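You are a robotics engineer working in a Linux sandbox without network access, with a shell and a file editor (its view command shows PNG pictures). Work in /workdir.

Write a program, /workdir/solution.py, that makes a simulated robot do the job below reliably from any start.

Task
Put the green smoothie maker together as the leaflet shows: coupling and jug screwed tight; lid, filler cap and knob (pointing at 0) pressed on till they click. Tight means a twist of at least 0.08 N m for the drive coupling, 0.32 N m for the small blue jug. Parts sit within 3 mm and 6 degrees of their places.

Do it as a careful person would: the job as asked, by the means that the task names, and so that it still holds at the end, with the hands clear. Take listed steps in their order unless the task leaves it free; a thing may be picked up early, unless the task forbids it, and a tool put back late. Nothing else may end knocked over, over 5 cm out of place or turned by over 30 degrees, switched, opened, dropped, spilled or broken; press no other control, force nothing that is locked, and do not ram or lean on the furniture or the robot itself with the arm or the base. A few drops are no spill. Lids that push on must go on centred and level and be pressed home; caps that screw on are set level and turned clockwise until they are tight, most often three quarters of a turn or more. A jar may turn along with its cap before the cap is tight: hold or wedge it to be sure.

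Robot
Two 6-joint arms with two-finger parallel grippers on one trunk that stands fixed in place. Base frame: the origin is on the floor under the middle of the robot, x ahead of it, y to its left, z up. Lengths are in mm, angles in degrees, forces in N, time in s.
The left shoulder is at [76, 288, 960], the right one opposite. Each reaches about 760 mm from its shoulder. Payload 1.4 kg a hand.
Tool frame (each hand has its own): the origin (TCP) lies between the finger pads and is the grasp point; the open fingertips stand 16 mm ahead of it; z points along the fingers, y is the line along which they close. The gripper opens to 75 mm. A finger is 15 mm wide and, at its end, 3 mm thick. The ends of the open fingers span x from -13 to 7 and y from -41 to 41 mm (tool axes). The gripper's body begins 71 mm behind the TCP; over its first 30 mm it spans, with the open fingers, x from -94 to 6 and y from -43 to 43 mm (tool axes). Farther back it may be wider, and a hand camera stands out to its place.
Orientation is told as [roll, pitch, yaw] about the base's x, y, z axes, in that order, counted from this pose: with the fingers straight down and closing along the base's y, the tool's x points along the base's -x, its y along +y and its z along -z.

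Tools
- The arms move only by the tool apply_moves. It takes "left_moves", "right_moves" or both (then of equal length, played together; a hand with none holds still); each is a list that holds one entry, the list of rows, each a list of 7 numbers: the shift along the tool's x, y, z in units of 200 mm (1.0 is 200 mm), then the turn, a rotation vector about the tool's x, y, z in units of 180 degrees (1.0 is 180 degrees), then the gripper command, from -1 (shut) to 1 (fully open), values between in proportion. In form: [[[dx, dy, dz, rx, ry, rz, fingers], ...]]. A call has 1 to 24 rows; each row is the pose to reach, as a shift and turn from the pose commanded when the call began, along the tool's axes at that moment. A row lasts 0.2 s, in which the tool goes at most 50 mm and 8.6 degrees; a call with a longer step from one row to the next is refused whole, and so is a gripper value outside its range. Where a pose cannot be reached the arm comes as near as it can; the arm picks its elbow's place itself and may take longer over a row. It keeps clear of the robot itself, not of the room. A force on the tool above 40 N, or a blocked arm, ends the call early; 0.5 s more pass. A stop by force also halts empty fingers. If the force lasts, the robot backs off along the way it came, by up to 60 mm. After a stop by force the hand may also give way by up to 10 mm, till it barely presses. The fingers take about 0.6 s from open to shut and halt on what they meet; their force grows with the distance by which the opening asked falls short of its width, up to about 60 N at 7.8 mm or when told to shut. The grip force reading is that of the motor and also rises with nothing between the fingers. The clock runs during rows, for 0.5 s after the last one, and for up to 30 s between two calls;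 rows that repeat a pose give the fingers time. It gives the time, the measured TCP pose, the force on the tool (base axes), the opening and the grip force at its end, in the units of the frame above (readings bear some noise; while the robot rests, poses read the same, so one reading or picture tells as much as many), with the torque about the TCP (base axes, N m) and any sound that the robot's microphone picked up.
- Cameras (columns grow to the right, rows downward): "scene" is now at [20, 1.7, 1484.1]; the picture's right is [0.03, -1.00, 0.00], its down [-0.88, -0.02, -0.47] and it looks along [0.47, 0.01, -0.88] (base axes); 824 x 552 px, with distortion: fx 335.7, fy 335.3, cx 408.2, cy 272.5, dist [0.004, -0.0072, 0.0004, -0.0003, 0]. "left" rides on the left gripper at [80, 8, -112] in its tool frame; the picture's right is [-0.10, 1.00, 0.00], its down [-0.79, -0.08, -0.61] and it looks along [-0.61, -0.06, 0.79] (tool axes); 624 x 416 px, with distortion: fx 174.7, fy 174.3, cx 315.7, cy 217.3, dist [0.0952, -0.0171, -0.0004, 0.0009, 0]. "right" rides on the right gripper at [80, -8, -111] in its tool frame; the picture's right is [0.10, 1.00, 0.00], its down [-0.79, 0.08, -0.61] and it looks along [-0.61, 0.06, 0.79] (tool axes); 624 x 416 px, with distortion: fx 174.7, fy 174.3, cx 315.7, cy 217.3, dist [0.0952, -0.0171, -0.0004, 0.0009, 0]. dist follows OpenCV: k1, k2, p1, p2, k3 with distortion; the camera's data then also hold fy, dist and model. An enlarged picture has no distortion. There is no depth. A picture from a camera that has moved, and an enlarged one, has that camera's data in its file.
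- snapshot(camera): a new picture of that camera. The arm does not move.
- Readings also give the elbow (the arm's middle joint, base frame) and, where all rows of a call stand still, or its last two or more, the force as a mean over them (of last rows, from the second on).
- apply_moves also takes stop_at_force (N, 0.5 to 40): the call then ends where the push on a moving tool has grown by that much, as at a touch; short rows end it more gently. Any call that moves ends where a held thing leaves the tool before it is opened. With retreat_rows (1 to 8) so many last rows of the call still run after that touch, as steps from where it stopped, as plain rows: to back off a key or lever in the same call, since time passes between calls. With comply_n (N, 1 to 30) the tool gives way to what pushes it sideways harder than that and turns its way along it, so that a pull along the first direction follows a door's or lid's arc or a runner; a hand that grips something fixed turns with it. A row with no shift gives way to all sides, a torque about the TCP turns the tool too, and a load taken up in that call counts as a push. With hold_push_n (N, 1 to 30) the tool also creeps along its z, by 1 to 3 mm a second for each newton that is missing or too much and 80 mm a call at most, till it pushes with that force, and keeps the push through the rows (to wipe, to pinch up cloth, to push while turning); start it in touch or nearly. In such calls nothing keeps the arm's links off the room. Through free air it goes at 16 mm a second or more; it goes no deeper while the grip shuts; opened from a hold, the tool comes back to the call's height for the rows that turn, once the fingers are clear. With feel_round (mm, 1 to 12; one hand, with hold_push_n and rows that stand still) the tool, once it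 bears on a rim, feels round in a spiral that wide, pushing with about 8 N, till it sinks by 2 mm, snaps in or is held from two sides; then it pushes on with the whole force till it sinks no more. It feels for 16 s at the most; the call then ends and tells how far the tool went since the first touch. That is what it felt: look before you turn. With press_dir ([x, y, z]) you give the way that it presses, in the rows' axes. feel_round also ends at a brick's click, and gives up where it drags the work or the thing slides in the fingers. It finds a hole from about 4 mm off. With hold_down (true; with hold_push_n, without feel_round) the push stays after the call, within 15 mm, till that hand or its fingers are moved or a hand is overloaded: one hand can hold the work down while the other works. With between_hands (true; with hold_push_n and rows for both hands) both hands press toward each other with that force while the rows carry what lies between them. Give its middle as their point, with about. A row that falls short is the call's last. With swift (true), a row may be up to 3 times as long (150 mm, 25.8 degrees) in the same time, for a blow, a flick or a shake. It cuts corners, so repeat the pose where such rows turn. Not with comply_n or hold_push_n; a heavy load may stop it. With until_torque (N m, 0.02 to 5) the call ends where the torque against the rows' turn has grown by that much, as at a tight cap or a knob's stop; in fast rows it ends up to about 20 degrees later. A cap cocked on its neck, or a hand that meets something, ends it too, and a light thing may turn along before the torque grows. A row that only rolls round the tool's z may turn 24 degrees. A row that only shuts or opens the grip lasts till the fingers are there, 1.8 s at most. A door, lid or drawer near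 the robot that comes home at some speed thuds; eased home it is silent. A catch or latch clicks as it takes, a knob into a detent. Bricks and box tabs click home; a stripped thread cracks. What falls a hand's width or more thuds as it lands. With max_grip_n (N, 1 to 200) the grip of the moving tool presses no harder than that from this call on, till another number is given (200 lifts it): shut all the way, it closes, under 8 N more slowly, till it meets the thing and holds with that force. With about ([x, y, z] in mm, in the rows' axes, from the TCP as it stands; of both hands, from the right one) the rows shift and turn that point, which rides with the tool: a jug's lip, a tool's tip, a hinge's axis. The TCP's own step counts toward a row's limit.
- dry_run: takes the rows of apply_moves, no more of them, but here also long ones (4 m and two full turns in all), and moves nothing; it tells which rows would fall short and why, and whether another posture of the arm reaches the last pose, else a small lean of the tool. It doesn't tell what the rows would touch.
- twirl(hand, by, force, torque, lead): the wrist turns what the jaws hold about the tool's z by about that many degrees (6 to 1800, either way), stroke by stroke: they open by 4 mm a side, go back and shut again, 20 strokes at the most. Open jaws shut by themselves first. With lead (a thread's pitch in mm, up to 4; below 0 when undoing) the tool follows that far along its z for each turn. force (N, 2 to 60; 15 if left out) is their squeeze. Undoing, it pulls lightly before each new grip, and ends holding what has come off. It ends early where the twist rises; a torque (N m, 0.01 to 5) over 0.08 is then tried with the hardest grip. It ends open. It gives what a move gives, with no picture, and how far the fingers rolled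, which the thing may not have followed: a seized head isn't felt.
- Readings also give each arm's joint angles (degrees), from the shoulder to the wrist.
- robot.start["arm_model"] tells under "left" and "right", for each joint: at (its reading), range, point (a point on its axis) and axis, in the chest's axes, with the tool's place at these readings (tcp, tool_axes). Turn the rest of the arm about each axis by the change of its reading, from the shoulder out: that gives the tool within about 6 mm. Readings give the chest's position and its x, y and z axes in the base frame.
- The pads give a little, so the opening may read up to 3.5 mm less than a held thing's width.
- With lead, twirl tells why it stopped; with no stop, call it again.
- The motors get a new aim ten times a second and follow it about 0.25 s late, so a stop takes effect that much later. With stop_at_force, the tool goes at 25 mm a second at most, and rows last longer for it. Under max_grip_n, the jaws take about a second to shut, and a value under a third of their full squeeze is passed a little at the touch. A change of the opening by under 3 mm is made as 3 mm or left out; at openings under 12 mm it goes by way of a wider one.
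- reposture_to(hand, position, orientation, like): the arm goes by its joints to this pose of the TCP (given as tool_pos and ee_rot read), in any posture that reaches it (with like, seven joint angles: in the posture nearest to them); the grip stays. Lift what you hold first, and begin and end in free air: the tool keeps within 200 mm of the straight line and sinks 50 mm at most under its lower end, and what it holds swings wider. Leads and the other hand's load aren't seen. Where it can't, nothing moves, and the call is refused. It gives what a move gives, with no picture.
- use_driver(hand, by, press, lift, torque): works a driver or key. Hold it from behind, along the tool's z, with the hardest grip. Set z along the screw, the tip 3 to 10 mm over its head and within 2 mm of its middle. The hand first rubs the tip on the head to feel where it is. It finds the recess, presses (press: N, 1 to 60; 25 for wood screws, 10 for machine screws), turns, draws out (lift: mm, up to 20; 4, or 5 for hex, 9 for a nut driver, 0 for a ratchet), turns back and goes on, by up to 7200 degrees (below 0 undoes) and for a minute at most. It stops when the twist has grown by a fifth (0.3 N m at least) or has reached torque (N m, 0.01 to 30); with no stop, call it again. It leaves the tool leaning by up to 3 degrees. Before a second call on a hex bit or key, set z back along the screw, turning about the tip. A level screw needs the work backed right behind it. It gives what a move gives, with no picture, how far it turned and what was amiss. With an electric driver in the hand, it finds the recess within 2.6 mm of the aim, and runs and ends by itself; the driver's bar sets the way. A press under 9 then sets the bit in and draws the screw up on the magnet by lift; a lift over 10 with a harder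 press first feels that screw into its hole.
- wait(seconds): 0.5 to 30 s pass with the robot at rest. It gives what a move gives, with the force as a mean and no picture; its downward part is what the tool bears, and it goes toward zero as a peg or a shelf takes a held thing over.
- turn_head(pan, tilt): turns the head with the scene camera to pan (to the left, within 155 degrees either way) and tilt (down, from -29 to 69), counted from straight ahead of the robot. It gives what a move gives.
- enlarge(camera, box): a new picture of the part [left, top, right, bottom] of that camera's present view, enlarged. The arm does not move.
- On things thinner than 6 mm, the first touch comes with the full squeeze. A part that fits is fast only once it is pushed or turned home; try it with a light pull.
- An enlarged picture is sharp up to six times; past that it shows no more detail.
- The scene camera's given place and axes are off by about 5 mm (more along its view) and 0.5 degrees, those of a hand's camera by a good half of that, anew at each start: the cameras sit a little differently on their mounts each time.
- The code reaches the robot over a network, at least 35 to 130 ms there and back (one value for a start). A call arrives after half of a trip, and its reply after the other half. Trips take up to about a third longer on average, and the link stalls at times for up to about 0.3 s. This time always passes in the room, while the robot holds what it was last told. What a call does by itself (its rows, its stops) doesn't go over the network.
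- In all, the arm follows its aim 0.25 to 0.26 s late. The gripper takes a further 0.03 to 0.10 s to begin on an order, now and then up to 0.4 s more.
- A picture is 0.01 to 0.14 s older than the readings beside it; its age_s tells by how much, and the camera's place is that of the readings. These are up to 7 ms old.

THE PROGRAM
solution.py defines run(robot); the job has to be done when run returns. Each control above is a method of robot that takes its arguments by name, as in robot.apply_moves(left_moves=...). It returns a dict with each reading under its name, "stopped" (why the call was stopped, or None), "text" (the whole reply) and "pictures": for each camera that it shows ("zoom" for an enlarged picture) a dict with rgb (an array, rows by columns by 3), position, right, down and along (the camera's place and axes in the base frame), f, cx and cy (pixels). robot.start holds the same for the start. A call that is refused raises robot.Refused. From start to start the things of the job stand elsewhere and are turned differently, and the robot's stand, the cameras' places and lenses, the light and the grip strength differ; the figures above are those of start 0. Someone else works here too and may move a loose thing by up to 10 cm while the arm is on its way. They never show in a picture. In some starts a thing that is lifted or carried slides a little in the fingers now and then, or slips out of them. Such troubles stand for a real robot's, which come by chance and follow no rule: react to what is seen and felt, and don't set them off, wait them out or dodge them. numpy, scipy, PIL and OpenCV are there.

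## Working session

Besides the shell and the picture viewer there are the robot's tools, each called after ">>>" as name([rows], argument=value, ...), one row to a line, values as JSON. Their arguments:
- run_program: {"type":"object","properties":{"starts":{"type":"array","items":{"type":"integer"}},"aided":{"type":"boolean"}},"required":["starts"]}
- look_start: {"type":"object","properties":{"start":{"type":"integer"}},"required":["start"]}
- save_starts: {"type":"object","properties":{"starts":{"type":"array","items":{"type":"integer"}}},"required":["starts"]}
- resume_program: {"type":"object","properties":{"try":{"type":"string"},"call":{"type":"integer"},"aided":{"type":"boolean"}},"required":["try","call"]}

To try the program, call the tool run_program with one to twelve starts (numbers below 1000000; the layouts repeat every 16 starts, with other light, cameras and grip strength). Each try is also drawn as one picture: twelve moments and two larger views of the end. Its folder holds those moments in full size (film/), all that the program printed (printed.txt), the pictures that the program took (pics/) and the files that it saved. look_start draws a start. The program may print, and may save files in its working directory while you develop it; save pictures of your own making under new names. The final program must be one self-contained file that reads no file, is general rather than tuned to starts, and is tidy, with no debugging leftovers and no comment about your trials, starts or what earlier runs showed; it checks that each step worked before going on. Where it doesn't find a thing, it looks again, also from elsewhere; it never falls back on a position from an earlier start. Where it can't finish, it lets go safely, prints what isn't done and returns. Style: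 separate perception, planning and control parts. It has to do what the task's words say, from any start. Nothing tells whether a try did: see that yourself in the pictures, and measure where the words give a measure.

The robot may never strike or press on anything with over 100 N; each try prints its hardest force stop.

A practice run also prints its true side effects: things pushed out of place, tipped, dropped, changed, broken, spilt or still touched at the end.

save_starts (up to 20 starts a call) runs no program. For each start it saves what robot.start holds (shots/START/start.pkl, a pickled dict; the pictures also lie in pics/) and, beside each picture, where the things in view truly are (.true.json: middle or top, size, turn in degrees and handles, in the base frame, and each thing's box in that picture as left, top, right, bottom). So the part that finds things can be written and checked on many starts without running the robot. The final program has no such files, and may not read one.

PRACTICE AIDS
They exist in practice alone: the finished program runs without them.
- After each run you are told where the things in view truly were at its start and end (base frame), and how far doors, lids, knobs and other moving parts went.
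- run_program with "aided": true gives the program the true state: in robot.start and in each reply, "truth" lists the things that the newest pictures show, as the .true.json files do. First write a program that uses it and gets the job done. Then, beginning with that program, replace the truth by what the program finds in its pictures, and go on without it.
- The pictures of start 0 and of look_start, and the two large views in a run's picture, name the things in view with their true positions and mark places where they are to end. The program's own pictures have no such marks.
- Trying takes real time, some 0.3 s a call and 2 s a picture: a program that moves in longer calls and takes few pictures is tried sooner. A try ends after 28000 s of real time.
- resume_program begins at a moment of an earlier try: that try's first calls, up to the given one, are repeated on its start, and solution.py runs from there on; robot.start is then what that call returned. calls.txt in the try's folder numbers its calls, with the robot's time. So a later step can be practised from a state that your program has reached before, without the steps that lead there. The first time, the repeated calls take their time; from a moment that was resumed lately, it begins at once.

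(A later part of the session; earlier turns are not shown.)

```bash
cd /workdir; ls; wc -l src/*.py
```

```text
__pycache__
base1.pkl
baseviews.pkl
build.sh
bundle.py
cal12.pkl
cal12b.pkl
dev.py
devvis.py
dv.py
exp1.py
exp2.py
exp3.py
exp_knob.py
exp_left.py
exp_pull.py
glyphs.pkl
harness.py
ik.py
ims_base.pkl
ims_foot.pkl
ims_knob.pkl
kin.py
lg.sh
mont.py
pics
res1.pkl
runs
shapes0.py
shapes1.py
shots
solution.py
src
start0
t1.py
t10.py
t11.py
t12.py
t13.py
t14.py
t15.py
t16.py
t2.py
t3.py
t4.py
t5.py
t6.py
t7.py
t8.py
t9.py
vis0.py
which.py
   99 src/a_head.py
  142 src/b_models.py
   58 src/b_parts.py
  213 src/c_fit.py
   88 src/d_calib.py
   68 src/f_kin.py
  154 src/g_plan.py
  180 src/h_control.py
  223 src/i_job.py
 1225 total
```

```bash
cd /workdir; cat src/a_head.py src/b_models.py src/b_parts.py
```

```text
"""Puts the smoothie maker together in the leaflet's order.

Lengths are in mm and angles in degrees. The file has these parts: geometry,
part models, perception, planning, control and the job's steps.
"""
import cv2
import numpy as np
from scipy.optimize import least_squares
from scipy.spatial.transform import Rotation

# =============================================================================
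# Geometry
# =============================================================================

UP = np.array([0.0, 0.0, 1.0])
TOOL_DOWN = np.diag([-1.0, 1.0, -1.0])


def unit(v):
    v = np.asarray(v, float)
    return v / (np.linalg.norm(v, axis=-1, keepdims=True) + 1e-12)


def wrap(angle, period=360.0):
    return (angle + period / 2) % period - period / 2


def rot(vector):
    return Rotation.from_rotvec(np.radians(np.asarray(vector, float))).as_matrix()


def rot_vector(matrix):
    return np.degrees(Rotation.from_matrix(matrix).as_rotvec())


def rot_z(angle):
    c, s = np.cos(np.radians(angle)), np.sin(np.radians(angle))
    return np.array([[c, -s, 0], [s, c, 0], [0, 0, 1.0]])


def rot_between(a, b):
    axis = np.cross(a, b)
    return rot(unit(axis) * np.degrees(np.arctan2(np.linalg.norm(axis), np.dot(a, b))))


def heading(angle):
    return rot_z(angle)[:, 0]


def bearing(v):
    return np.degrees(np.arctan2(v[1], v[0]))


class Pose:
    """A rigid transform."""

    def __init__(self, p=(0, 0, 0), R=None):
        self.p = np.array(p, float)
        self.R = np.eye(3) if R is None else np.array(R, float)

    def __matmul__(self, other):
        if isinstance(other, Pose):
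            return Pose(self.p + self.R @ other.p, self.R @ other.R)
        return np.asarray(other, float) @ self.R.T + self.p

    @property
    def inv(self):
        return Pose(-self.R.T @ self.p, self.R.T)

    @property
    def yaw(self):
        return bearing(rot_between(self.R[:, 2], UP) @ self.R[:, 0])

    @property
    def tilt(self):
        return np.degrees(np.arccos(np.clip(self.R[2, 2], -1, 1)))

    def shifted(self, by):
        return Pose(self.p + by, self.R)

    def raised(self, by):
        return self.shifted(UP * by)

    def turned(self, vector, about):
        R = rot(vector)
        return Pose(about + R @ (self.p - about), R @ self.R)

    def toward(self, other, share):
        turn = rot((1 - share) * rot_vector(self.R @ other.R.T))
        return Pose(self.p + share * (other.p - self.p), turn @ other.R)

    def gap(self, other):
        """Distance and angle to another pose."""
        return np.linalg.norm(other.p - self.p), np.linalg.norm(rot_vector(other.R @ self.R.T))


def upright(p, yaw=0.0):
    return Pose(p, rot_z(yaw))


# =============================================================================
# Part models. A part's frame has its origin in the middle of its underside.
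# =============================================================================


def box_edges(low, high):
    corners = [np.where([i, j, k], high, low) for i in (0, 1) for j in (0, 1) for k in (0, 1)]
    return [(a, b) for n, a in enumerate(corners) for b in corners[n + 1:] if np.count_nonzero(a != b) == 1]


def fillet(r, z, size):
    """Profile points of a rounded upper outer edge."""
    return [(r - size + size * np.cos(a), z - size + size * np.sin(a)) for a in np.radians([0, 30, 60, 90])]


def rounded_edges(low, high, radius):
    """The edges of a box with rounded edges, as rods that show only toward the outside."""
    middle = np.add(low, high) / 2
    return [(a, b, radius, np.sign(np.round((a + b) / 2 - middle, 3)))
            for a, b in box_edges(np.add(low, radius), np.subtract(high, radius))]


def stroke(points, width):
    """Both borders of a painted line."""
    points = np.array(points, float)
    sides = width / 2 * unit(np.cross(np.diff(points, axis=0), UP))
    return [(a + k * s, b + k * s) for a, b, s in zip(points, points[1:], sides) for k in (-1, 1)]


class Shape:
    """A solid of revolution with boxes and round rods, and the lines that a picture shows of it.

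    The profile runs counter-clockwise in the (r, z) plane; a third entry marks an edge that
    shows even where it is no outline. Outlines are used between the heights in `outline`.
    """

    CELL = 0.25

    def __init__(self, profile, boxes=(), cuts=(), rods=(), lines=(), outline=(-1, 999), clear=False, spacing=2.0):
        self.profile = np.array([p[:2] for p in profile], float)
        self.rods = [(np.array(a, float), np.array(b, float), r, unit(rest[0]) if rest else None) for a, b, r, *rest in rods]
        self.sharp = [len(p) > 2 for p in profile]
        self.boxes = [np.array(b, float) for b in boxes]
        self.cuts = [np.array(b, float) for b in cuts]
        self.lines = [np.array(line, float) for line in lines]
        self.outline, self.clear, self.spacing = outline, clear, spacing
        self.radius, self.height = self.profile.max(axis=0)
        step = np.roll(self.profile, -1, axis=0) - self.profile
        self.normals = unit(step[:, ::-1] * [1, -1])
        section = np.zeros((int(self.height / self.CELL) + 8, int(self.radius / self.CELL) + 8), np.uint8)
        mirrored = np.where(self.profile[:, :1] > 0, self.profile, self.profile - [2, 0])
        cv2.fillPoly(section, [np.round(mirrored / self.CELL + [0, 3]).astype(np.int32)], 1)
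        self.section = cv2.erode(section, np.ones((5, 5), np.uint8)) > 0

    @staticmethod
    def _in_box(points, box, grow):
        return np.all((points > box[0] - grow) & (points < box[1] + grow), axis=-1)

    def contains(self, points):
        rows, cols = self.section.shape
        r = np.clip(np.hypot(points[..., 0], points[..., 1]) / self.CELL, 0, cols - 1).astype(int)
        z = np.clip(points[..., 2] / self.CELL + 3.5, 0, rows - 1).astype(int)
        inside = self.section[z, r] & (not self.clear)
        for box in self.cuts:
            inside &= ~self._in_box(points, box, 0.4)
        for box in self.boxes:
            inside |= self._in_box(points, box, -0.5)
        return inside

    def _rims(self, eye):
        for i, (r, z) in enumerate(self.profile):
            if r < 1 or not self.outline[0] <= z <= self.outline[1]:
                continue
            a = np.linspace(0, 2 * np.pi, max(16, int(2 * np.pi * r / self.spacing)), endpoint=False)
            out = np.stack([np.cos(a), np.sin(a), 0 * a], axis=1)
            points = r * out + z * UP
            facing = [np.sum((n[0] * out + n[1] * UP) * (eye - points), axis=1) > 0
                      for n in (self.normals[i - 1], self.normals[i])]
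            keep = facing[0] != facing[1]
            if self.sharp[i]:
                keep |= facing[0] | self.clear
            for box in self.cuts:
                keep &= ~self._in_box(points, box, 1.0)
            yield points[keep], np.cross(UP, out[keep])

    def _flanks(self, eye):
        for (r0, z0), (r1, z1), (nr, nz) in zip(self.profile, np.roll(self.profile, -1, axis=0), self.normals):
            if nr < 0.2 or z0 < self.outline[0] or z1 > self.outline[1]:
                continue
            cosine = (nr * r0 - nz * (eye[2] - z0)) / (nr * np.hypot(eye[0], eye[1]) + 1e-9)
            if abs(cosine) < 1:
                for side in (-1, 1):
                    out = heading(bearing(eye) + side * np.degrees(np.arccos(cosine)))
                    yield r0 * out + z0 * UP, r1 * out + z1 * UP

    def _rod_sides(self, eye):
        for a, b, radius, outward in self.rods:
            across = unit(np.cross(b - a, eye - a))
            for side in (across, -across):
                if outward is None or side @ outward > 0.7:
                    yield a + radius * side, b + radius * side

    def edges(self, eye, marks=False):
        """Points and tangents of the edges that may show from the eye; with marks, those that tell the yaw."""
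        parts = [np.zeros((2, 0, 3))] if marks else list(self._rims(eye))
        for a, b in [*(() if marks else self._flanks(eye)), *self._rod_sides(eye), *self.lines]:
            count = int(round(np.linalg.norm(b - a) / self.spacing))
            share = (np.arange(count)[:, None] + 0.5) / max(count, 1)
            parts.append((a + share * (b - a), np.tile(unit(b - a), (count, 1))))
        return np.vstack([p for p, _ in parts]), np.vstack([t for _, t in parts])


class Stack:
    """Several shapes at fixed poses, taken as one."""

    def __init__(self, members):
        self.members = members
        self.radius = max(shape.radius for shape, _ in members)
        self.height = max(shape.height + pose.p[2] for shape, pose in members)

    def contains(self, points):
        return np.any([shape.contains(pose.inv @ points) for shape, pose in self.members], axis=0)

    def edges(self, eye, marks=False):
        found = [(pose, *shape.edges(pose.inv @ eye, marks)) for shape, pose in self.members]
        return np.vstack([pose @ p for pose, p, _ in found]), np.vstack([t @ pose.R.T for pose, _, t in found])


class Fingers:
    """The gripper as a solid in the tool's frame; it hides what lies behind it."""

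    def __init__(self, opening):
        self.half = opening / 2

    def contains(self, points):
        x, y, z = points[..., 0], np.abs(points[..., 1]), points[..., 2]
        back = 16 - z
        finger = (back > -2) & (back < 90) & (x < 9) & (x > -5 - 0.9 * back)
        finger &= (y > self.half - 0.3) & (y < self.half + 5 + 0.42 * back)
        return finger | ((z < -68) & (z > -220) & (x < 9) & (x > -97) & (y < 48))



TABLE, TRAY = 740.0, 744.0
COLLAR_FLOOR, COLLAR_TOP, COLLAR_IN, COLLAR_OUT, SLOT = 92.75, 104.0, 35.75, 45.0, 7.75
SHAFT = np.array([94.0, 0.0, 34.5])
FOOT_FLOOR = 19.0
DIGITS = (
    [[(0, 5.1), (-1.7, 4.6), (-2.8, 3.3), (-3.35, 1.2), (-3.35, -1.2), (-2.8, -3.3), (-1.7, -4.6), (0, -5.1), (1.7, -4.6),
      (2.8, -3.3), (3.35, -1.2), (3.35, 1.2), (2.8, 3.3), (1.7, 4.6)],
     [(0, 3.6), (-1.1, 3), (-1.5, 1.2), (-1.5, -1.2), (-1.1, -3), (0, -3.6), (1.1, -3), (1.5, -1.2), (1.5, 1.2), (1.1, 3)]],
    [[(1, 5.05), (-0.8, 5.05), (-3.3, 3.4), (-3.3, 1.9), (-0.85, 3.4), (-0.85, -3.55), (-3.35, -3.55), (-3.35, -5.05),
      (3.35, -5.05), (3.35, -3.55), (1, -3.55)]],
    [[(2, 4.7), (0, 5.1), (-2.2, 4.4), (-3.3, 2.4), (-1.5, 2.2), (-0.9, 3.3), (0.3, 3.6), (1.3, 3.1), (1.5, 2), (0.8, 0.8),
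      (-2.9, -2.9), (-3.45, -3.8), (-3.45, -5.05), (3.45, -5.05), (3.45, -3.55), (-1.3, -3.55), (2.3, -0.1), (3.2, 1.4), (3.2, 3.2)]],
    [[(0, 5.05), (-2.3, 4.3), (-3.3, 2.5), (-1.5, 2.3), (-0.6, 3.5), (1, 3.3), (1.4, 1.8), (0.5, 0.9), (-1, 0.8), (-1, -0.7),
      (1.1, -1), (1.7, -2.2), (1, -3.3), (-0.8, -3.3), (-1.7, -2.1), (-3.5, -2.3), (-2.3, -4.4), (0, -5.05), (2.3, -4.5),
      (3.5, -2.9), (3.3, -1.2), (1.6, 0.1), (3, 1.2), (3.3, 3), (2.2, 4.5)]])


def base_shape():
    """The motor base: x points from the collar to the panel, the slots and the "0" lie along y."""
    lines = []
    for end in (-1, 1):
        for side in (-SLOT, SLOT):
            a, b = (np.array([side, end * np.sqrt(r * r - SLOT * SLOT), COLLAR_TOP]) for r in (COLLAR_IN, COLLAR_OUT))
            down = (COLLAR_FLOOR - COLLAR_TOP) * UP
            lines += [(a, b), (a, a + down), (b, b + down)]
    for number, outlines in enumerate(DIGITS):
        middle = SHAFT + [-0.5, -0.25, 0] + 26.2 * heading(45 * number - 90)
        for outline in outlines:
            points = [middle + [-v, u, 0] for u, v in outline]
            lines += zip(points, points[1:] + points[:1])
    rods = [rod for rod in rounded_edges((50, -44.15, 2.8), (135, 44.15, SHAFT[2]), 6.2) if rod[3][0] >= 0]
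    rods += [(SHAFT, SHAFT + 7.5 * UP, 3), (COLLAR_FLOOR * UP, (COLLAR_FLOOR + 6.3) * UP, 3)]
    profile = [(0, 4), (63, 4), (61, 40), (51, COLLAR_FLOOR - 3), (48, COLLAR_FLOOR), (COLLAR_OUT, COLLAR_FLOOR, 1),
               (COLLAR_OUT, COLLAR_TOP, 1), (COLLAR_IN, COLLAR_TOP, 1), (COLLAR_IN, COLLAR_FLOOR, 1), (0, COLLAR_FLOOR)]
    return Shape(profile, boxes=[[(40, -42.5, 4.5), (133.4, 42.5, 33)]], rods=rods, lines=lines, spacing=1.8,
                 cuts=[[(-SLOT, -50, COLLAR_FLOOR), (SLOT, 50, COLLAR_TOP + 2)]], outline=(COLLAR_FLOOR - 0.1, 999))


LUGS = [[(33, -6.5, 0), (45.25, 6.5, 10)], [(-45.25, -6.5, 0), (-33, 6.5, 10)]]
HANDLE = [((57, 0, 131.3), (78, 0, 129.5), 7), ((90.2, 0, 118), (86.2, 0, 74), 7), ((78, 0, 64.8), (52, 0, 55.3), 7)]
JUG_WALL = Shape([(26.5, 0), (30, 0), (30, 12), (42.4, 30.5), (54.4, 140), (54.4, 146), (40.4, 30.5), (26.5, 10.5)],
                 rods=HANDLE, clear=True, spacing=3, outline=(-1, 141))
JUG_BEAD = Shape([(54 + 1.5 * np.cos(a), 148.5 + 1.5 * np.sin(a)) for a in np.radians(range(-165, 180, 30))], spacing=2.5)
SHAPES = {
    "base": base_shape(),
    "knob": Shape([(0, 0), (16, 0), *fillet(16, 18, 3.5), (0, 18)], lines=stroke([(3, 0, 18.3), (15, 0, 18.3)], 2.5),
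                  spacing=1.2),
    "coupling": Shape([(3.5, 0), (15, 0), (15, 9, 1), (3.5, 9, 1)], spacing=1.2),
    "foot": Shape([(0, 0), (35, 0), (35, 32, 1), (32.5, 32), (31.25, 30.2, 1), (31.25, FOOT_FLOOR, 1), (0, FOOT_FLOOR)],
                  boxes=LUGS, lines=[edge for lug in LUGS for edge in box_edges(*lug)]),
    "ring": Shape([(23, 0), (29.5, 0), (29.5, 4, 1), (23, 4, 1)], spacing=1.5),
    "jug": Stack([(JUG_WALL, Pose()), (JUG_BEAD, Pose())]),
    "lid": Shape([(0, 0), (49.5, 0), (49.5, 10.5), (58, 10.5), (58, 15, 1), (26, 15), (26, 30, 1), (20, 30, 1), (18, 28),
                  (18, 10), (0, 10)], spacing=2.5),
    "cap": Shape([(0, 0), (16.5, 0), (16.5, 7.5), (22, 7.5), *fillet(22, 28, 4.5), (0, 28)], spacing=1.5),
}
```

```bash
cd /workdir; cat src/c_fit.py src/d_calib.py
```

```text
# =============================================================================
# Perception: pictures and model fitting
# =============================================================================


def camera_pose(picture):
    axes = np.array([picture["right"], picture["down"], picture["along"]]).T
    return Pose(picture["position"], Rotation.from_matrix(axes).as_matrix())


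class View:
    """A picture without distortion and the pose of the camera that took it."""

    def __init__(self, picture, pose=None):
        self.f = float(picture["f"])
        self.centre = np.array([picture["cx"], picture["cy"]], float)
        self.rgb = np.ascontiguousarray(picture["rgb"])
        if picture.get("dist") is not None:
            lens = np.array([[self.f, 0, self.centre[0]], [0, picture["fy"], self.centre[1]], [0, 0, 1]])
            ideal = np.array([[self.f, 0, self.centre[0]], [0, self.f, self.centre[1]], [0, 0, 1]])
            self.rgb = cv2.undistort(self.rgb, lens, np.array(picture["dist"], float), None, ideal)
        self.pose = pose or camera_pose(picture)
        self.size = np.array(self.rgb.shape[1::-1])
        self._tone = None
        self._grain = {}

    def project(self, points):
        q = self.pose.inv @ points
        return q[..., :2] / np.maximum(q[..., 2:], 1e-3) * self.f + self.centre

    def ray(self, pixels):
        flat = (np.asarray(pixels, float) - self.centre) / self.f
        return unit(np.concatenate([flat, np.ones(flat.shape[:-1] + (1,))], axis=-1) @ self.pose.R.T)

    def on_level(self, pixels, z):
        ray = self.ray(pixels)
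        return self.pose.p + ray * (z - self.pose.p[2]) / np.minimum(ray[..., 2:], -1e-3)

    def scale(self, point):
        """Pixels per millimetre at a point."""
        return self.f / max((self.pose.inv @ point)[2], 10.0)

    def shows(self, pixels, border=2):
        return np.all((pixels > border) & (pixels < self.size - 1 - border), axis=-1)

    @property
    def tone(self):
        """Brightness and two colour differences, on a scale that evens out the exposure."""
        if self._tone is None:
            level = np.log(cv2.GaussianBlur(self.rgb.astype(np.float32), (0, 0), 0.9) + 25)
            mix = np.array([[0.3, 0.5, 0.2], [1.0, -1.0, 0.0], [0.4, 0.4, -0.8]], np.float32)
            self._tone = level @ mix.T
        return self._tone

    def grain(self, shrink):
        """The direction of the edges as a double-angle field, in a picture so many times smaller."""
        if shrink not in self._grain:
            tone = cv2.GaussianBlur(self.tone, (0, 0), 0.5 * shrink)[::shrink, ::shrink]
            gx, gy = (cv2.Sobel(tone, cv2.CV_32F, *d) / 8 for d in ((1, 0), (0, 1)))
            power = (gx * gx + gy * gy).sum(axis=2) + 0.012 ** 2
            field = np.dstack([(gx * gx - gy * gy).sum(axis=2), (2 * gx * gy).sum(axis=2)]) / power[..., None]
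            self._grain[shrink] = cv2.GaussianBlur(field, (0, 0), 0.7)
        return self._grain[shrink]


def sample(image, pixels):
    flat = np.asarray(pixels, np.float32).reshape(len(pixels), -1, 2)
    values = cv2.remap(image, flat, None, cv2.INTER_LINEAR, borderMode=cv2.BORDER_REPLICATE)
    return values.reshape(np.shape(pixels)[:-1] + image.shape[2:])


def hidden(points, eye, solids):
    """Which points are hidden from the eye by any of the (solid, pose) pairs."""
    steps = np.concatenate([np.arange(1.0, 20), np.arange(20, 130, 2.5)])
    path = points[:, None] + unit(eye - points)[:, None] * steps[:, None]
    covered = np.zeros(len(points), bool)
    for solid, pose in solids:
        covered |= solid.contains(pose.inv @ path).any(axis=1)
    return covered


def visible_edges(view, shape, pose, others=(), marks=False):
    points, tangents = shape.edges(pose.inv @ view.pose.p, marks)
    near = view.shows(view.project(pose @ points), -100)
    points, tangents = points[near], tangents[near]
    keep = ~hidden(pose @ points, view.pose.p, [(shape, pose), *others])
    return points[keep], tangents[keep]


def edge_pixels(view, pose, points, tangents):
    pixels = view.project(pose @ points)
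    along = unit(view.project(pose @ (points + 0.1 * tangents)) - pixels)
    return pixels, along[:, ::-1] * [1, -1]


def double_angle(normals):
    return np.stack([normals[:, 0] ** 2 - normals[:, 1] ** 2, 2 * normals[:, 0] * normals[:, 1]], axis=1)


def best_yaw(view, shape, pose, turns, others=()):
    """The pose turned about its axis by that one of turns which fits the shape's marks best."""
    shrink = int(np.clip(round(0.5 * view.scale(pose.p)), 1, 4))
    scores = []
    for turn in turns:
        turned = pose @ upright((0, 0, 0), turn)
        pixels, normals = edge_pixels(view, turned, *visible_edges(view, shape, turned, others, marks=True))
        agreement = np.sum(sample(view.grain(shrink), pixels / shrink) * double_angle(normals), axis=1) if len(pixels) else []
        scores.append(np.sum(agreement * view.shows(pixels)) / (len(pixels) + 10))
    return pose @ upright((0, 0, 0), turns[np.argmax(scores)])


def match_template(view, pixels, normals, reach, shrink):
    """The best shift (pixels, within reach) of a set of edges over the picture, and its score."""
    field = view.grain(shrink)
    span = int(np.ceil(reach / shrink))
    cells = np.round(pixels / shrink).astype(int)
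    low, high = cells.min(axis=0), cells.max(axis=0)
    template = np.zeros((high[1] - low[1] + 1, high[0] - low[0] + 1, 2), np.float32)
    np.add.at(template, (cells[:, 1] - low[1], cells[:, 0] - low[0]), double_angle(normals) / len(pixels))
    size = tuple(int(v) for v in high - low + 1 + 2 * span)
    move = np.float32([[1, 0, span - low[0]], [0, 1, span - low[1]]])
    scores = cv2.matchTemplate(cv2.warpAffine(field, move, size), template, cv2.TM_CCORR)
    _, best, _, where = cv2.minMaxLoc(scores)
    return (np.array(where) - span) * shrink, best


def search(view, shape, guesses, reach, others=(), level=False):
    """Slides each guessed pose over the picture by up to reach mm; gives (score, pose), best first.

    With level, the pose keeps its height; otherwise it keeps its distance from the camera.
    """
    found = []
    for pose in guesses:
        points, tangents = visible_edges(view, shape, pose, others)
        if len(points) < 12:
            continue
        middle = pose @ points.mean(axis=0)
        scale = view.scale(middle)
        pixels, normals = edge_pixels(view, pose, points, tangents)
        shrink = int(np.clip(round(scale * max(0.7, shape.radius / 45)), 1, 6))
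        shift, score = match_template(view, pixels, normals, min(reach * scale, 400), shrink)
        pixel = view.project(middle) + shift
        if level:
            moved = view.on_level(pixel, middle[2])
        else:
            ray = view.ray(pixel)
            moved = view.pose.p + ray * (view.f / scale) / (ray @ view.pose.R[:, 2])
        found.append((score, pose.shifted(moved - middle)))
    return sorted(found, key=lambda item: -item[0])


def nearest_edges(view, pixels, normals, spread):
    """For each model edge: the offset (pixels) to the likeliest picture edge, and its weight."""
    reach = int(np.ceil(2.5 * spread)) + 2
    offsets = np.arange(-reach, reach + 1.0)
    along = normals[:, ::-1] * [-1, 1]
    grid = (pixels[:, None, None] + offsets[:, None, None] * normals[:, None, None]
            + np.array([-2.0, 0.0, 2.0])[:, None] * along[:, None, None])
    profile = sample(view.tone, grid).mean(axis=2)
    slope = np.linalg.norm(profile[:, 2:] - profile[:, :-2], axis=2) / 2
    plain = slope * np.exp(profile[:, 1:-1, 0])
    left, middle, right = plain[:, :-2], plain[:, 1:-1], plain[:, 2:]
    position = offsets[2:-2] + np.clip(0.5 * (left - right) / np.minimum(left - 2 * middle + right, -1e-9), -0.5, 0.5)
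    slope = slope[:, 1:-1]
    strength = np.where((middle >= left) & (middle > right), slope ** 2 / (slope ** 2 + 0.02 ** 2), 0)
    merit = strength * slope ** 0.3 * np.exp(-0.5 * (position / (1.5 * spread)) ** 2)
    rows, best = np.arange(len(pixels)), merit.argmax(axis=1)
    return position[rows, best], strength[rows, best] * view.shows(pixels, 3)


class Fit:
    """A fitted pose, the share of the model's edges that the picture bears out, and its information."""

    def __init__(self, pose, quality, count, information):
        self.pose, self.quality, self.count, self.information = pose, quality, count, information


def refine(view, shape, pose, others=(), prior=None, slack=(20, 20, 20, 4, 4, 10), start=1.5):
    """Fits a pose to the picture's edges, starting within about `start` mm of them.

    The pose is drawn toward the prior with the given slack (mm and degrees, in the prior's axes).
    """
    prior = prior or pose
    axes = np.kron(np.eye(2), prior.R)
    stiffness = axes @ np.diag(1 / np.array(slack, float) ** 2) @ axes.T
    scale = view.scale(pose.p)
    floor = max(0.8, 0.2 * scale)
    information = np.zeros((6, 6))
    for turn, spread in enumerate(np.geomspace(max(start * scale, 1.5 * floor), floor, 9)):
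        if turn % 3 == 0:
            points, tangents = visible_edges(view, shape, pose, others)
        if len(points) < 12:
            return Fit(pose, 0.0, 0, information)
        pixels, normals = edge_pixels(view, pose, points, tangents)
        offset, strength = nearest_edges(view, pixels, normals, min(spread, 25))
        local = view.pose.inv @ (pose @ points)
        depth = np.maximum(local[:, 2:], 10)
        toward = np.hstack([normals, -np.sum(normals * local[:, :2] / depth, axis=1, keepdims=True)])
        toward = (view.f / depth * toward) @ view.pose.R.T
        jacobian = np.hstack([toward, np.radians(np.cross(points @ pose.R.T, toward))])
        away = np.concatenate([pose.p - prior.p, rot_vector(pose.R @ prior.R.T)])
        step = np.zeros(6)
        for _ in range(3):
            weight = strength / (1 + ((offset - jacobian @ step) / spread) ** 2) ** 2 / (3 * spread) ** 2
            information = jacobian.T @ (weight[:, None] * jacobian)
            step = np.linalg.solve(information + stiffness, jacobian.T @ (weight * offset) - stiffness @ away)
        pose = Pose(pose.p + step[:3], rot(step[3:]) @ pose.R)
    inside = view.shows(pixels, 3)
    close = np.abs(offset - jacobian @ step) < 1.6 * floor
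    quality = np.sum(close * np.minimum(1, 2.5 * strength)) / max(inside.sum(), 0.6 * len(inside))
    return Fit(pose, quality, int(inside.sum()), information)



def settle_fit(view, shape, pose, others, slack, sweep):
    """Refines a rough pose, trying the yaws within sweep on the way."""
    rough = refine(view, shape, pose, others, slack=slack, start=1.5 + shape.radius / 25).pose
    if sweep:
        rough = best_yaw(view, shape, rough, np.arange(-sweep, sweep + 1, 1.5), others)
        pose = pose @ upright((0, 0, 0), wrap(rough.yaw - pose.yaw))
    return refine(view, shape, rough, others, prior=pose, slack=slack, start=1.2)


def locate(view, shape, guesses, reach, others=(), slack=(20, 20, 2, 1, 1, 15), level=True, sweep=0, enough=0.85):
    """The best fit that a search round the guessed poses leads to."""
    best = Fit(guesses[0], 0.0, 0, np.zeros((6, 6)))
    for _, pose in search(view, shape, guesses, reach, others, level)[:4]:
        best = max(best, settle_fit(view, shape, pose, others, slack, sweep), key=lambda fit: fit.quality)
        if best.quality > enough:
            break
    return best


def variants(view, pose, middle, depth, tilt, yaw=0):
    """The pose, nearer and farther along the line of sight, tipped to and from the camera, and turned."""
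    point = pose @ middle
    ahead = unit(point - view.pose.p)
    return [pose.turned(a * unit(np.cross(ahead, UP)) + b * UP, point).shifted(d * ahead)
            for d in sorted({-depth, 0, depth}) for a in sorted({-tilt, 0, tilt}) for b in sorted({-yaw, 0, yaw})]


# =============================================================================
# Perception: where a hand and its camera truly are
# =============================================================================


class Calibration:
    """An arm's joint offsets and camera mount, from what its camera saw of things that stand level."""

    PRIOR = np.array([2.0] * 6 + [2.0] * 3 + [0.35] * 3)
    NOISE = np.array([0.6] * 3 + [0.25] * 3)

    def __init__(self, linkage):
        self.linkage = linkage
        self.values = np.zeros(12)
        self.sightings = []
        self.landmarks = {}

    @property
    def offsets(self):
        return self.values[:6]

    def tool(self, joints):
        return self.linkage.forward(joints + self.offsets)

    def camera(self, joints, mount):
        """The camera's pose for these joint readings and the camera's given pose in the tool's frame."""
        return self.tool(joints) @ mount @ Pose(self.values[6:9], rot(self.values[9:]))

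    def note(self, key, expected, doubt, view, fit):
        """Adds a sighting of the landmark of that key, which stands within doubt (mm) of expected."""
        self.landmarks.setdefault(key, [expected, doubt, np.zeros(3)])
        spread = np.linalg.inv(fit.information + 1e-4 * np.eye(6)) + np.diag(self.NOISE ** 2)
        self.sightings.append((key, view.joints, view.mount, view.pose.inv @ fit.pose,
                               np.linalg.inv(np.linalg.cholesky(spread))))
        self._solve()

    def landmark(self, key, shift=None):
        expected, _, known = self.landmarks[key]
        x, y, yaw = known if shift is None else shift
        return upright(expected.p + [x, y, 0], expected.yaw + yaw)

    def _solve(self):
        keys = list(self.landmarks)

        def residuals(values):
            shifts = dict(zip(keys, values[12:].reshape(-1, 3)))
            mount_error = Pose(values[6:9], rot(values[9:12]))
            parts = [values[:12] / self.PRIOR] + [shifts[key] / self.landmarks[key][1] for key in keys]
            places = {key: self.landmark(key, shifts[key]) for key in keys}
            for key, joints, mount, seen, whiten in self.sightings:
                pose = self.linkage.forward(joints + values[:6]) @ mount @ mount_error @ seen
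                parts.append(whiten @ np.concatenate([pose.p - places[key].p, rot_vector(pose.R @ places[key].R.T)]))
            return np.concatenate(parts)

        start = np.concatenate([self.values] + [self.landmarks[key][2] for key in keys])
        values = least_squares(residuals, start, loss="soft_l1", f_scale=2.0, ftol=1e-4).x
        self.values = values[:12]
        for key, shift in zip(keys, values[12:].reshape(-1, 3)):
            self.landmarks[key][2] = shift
```

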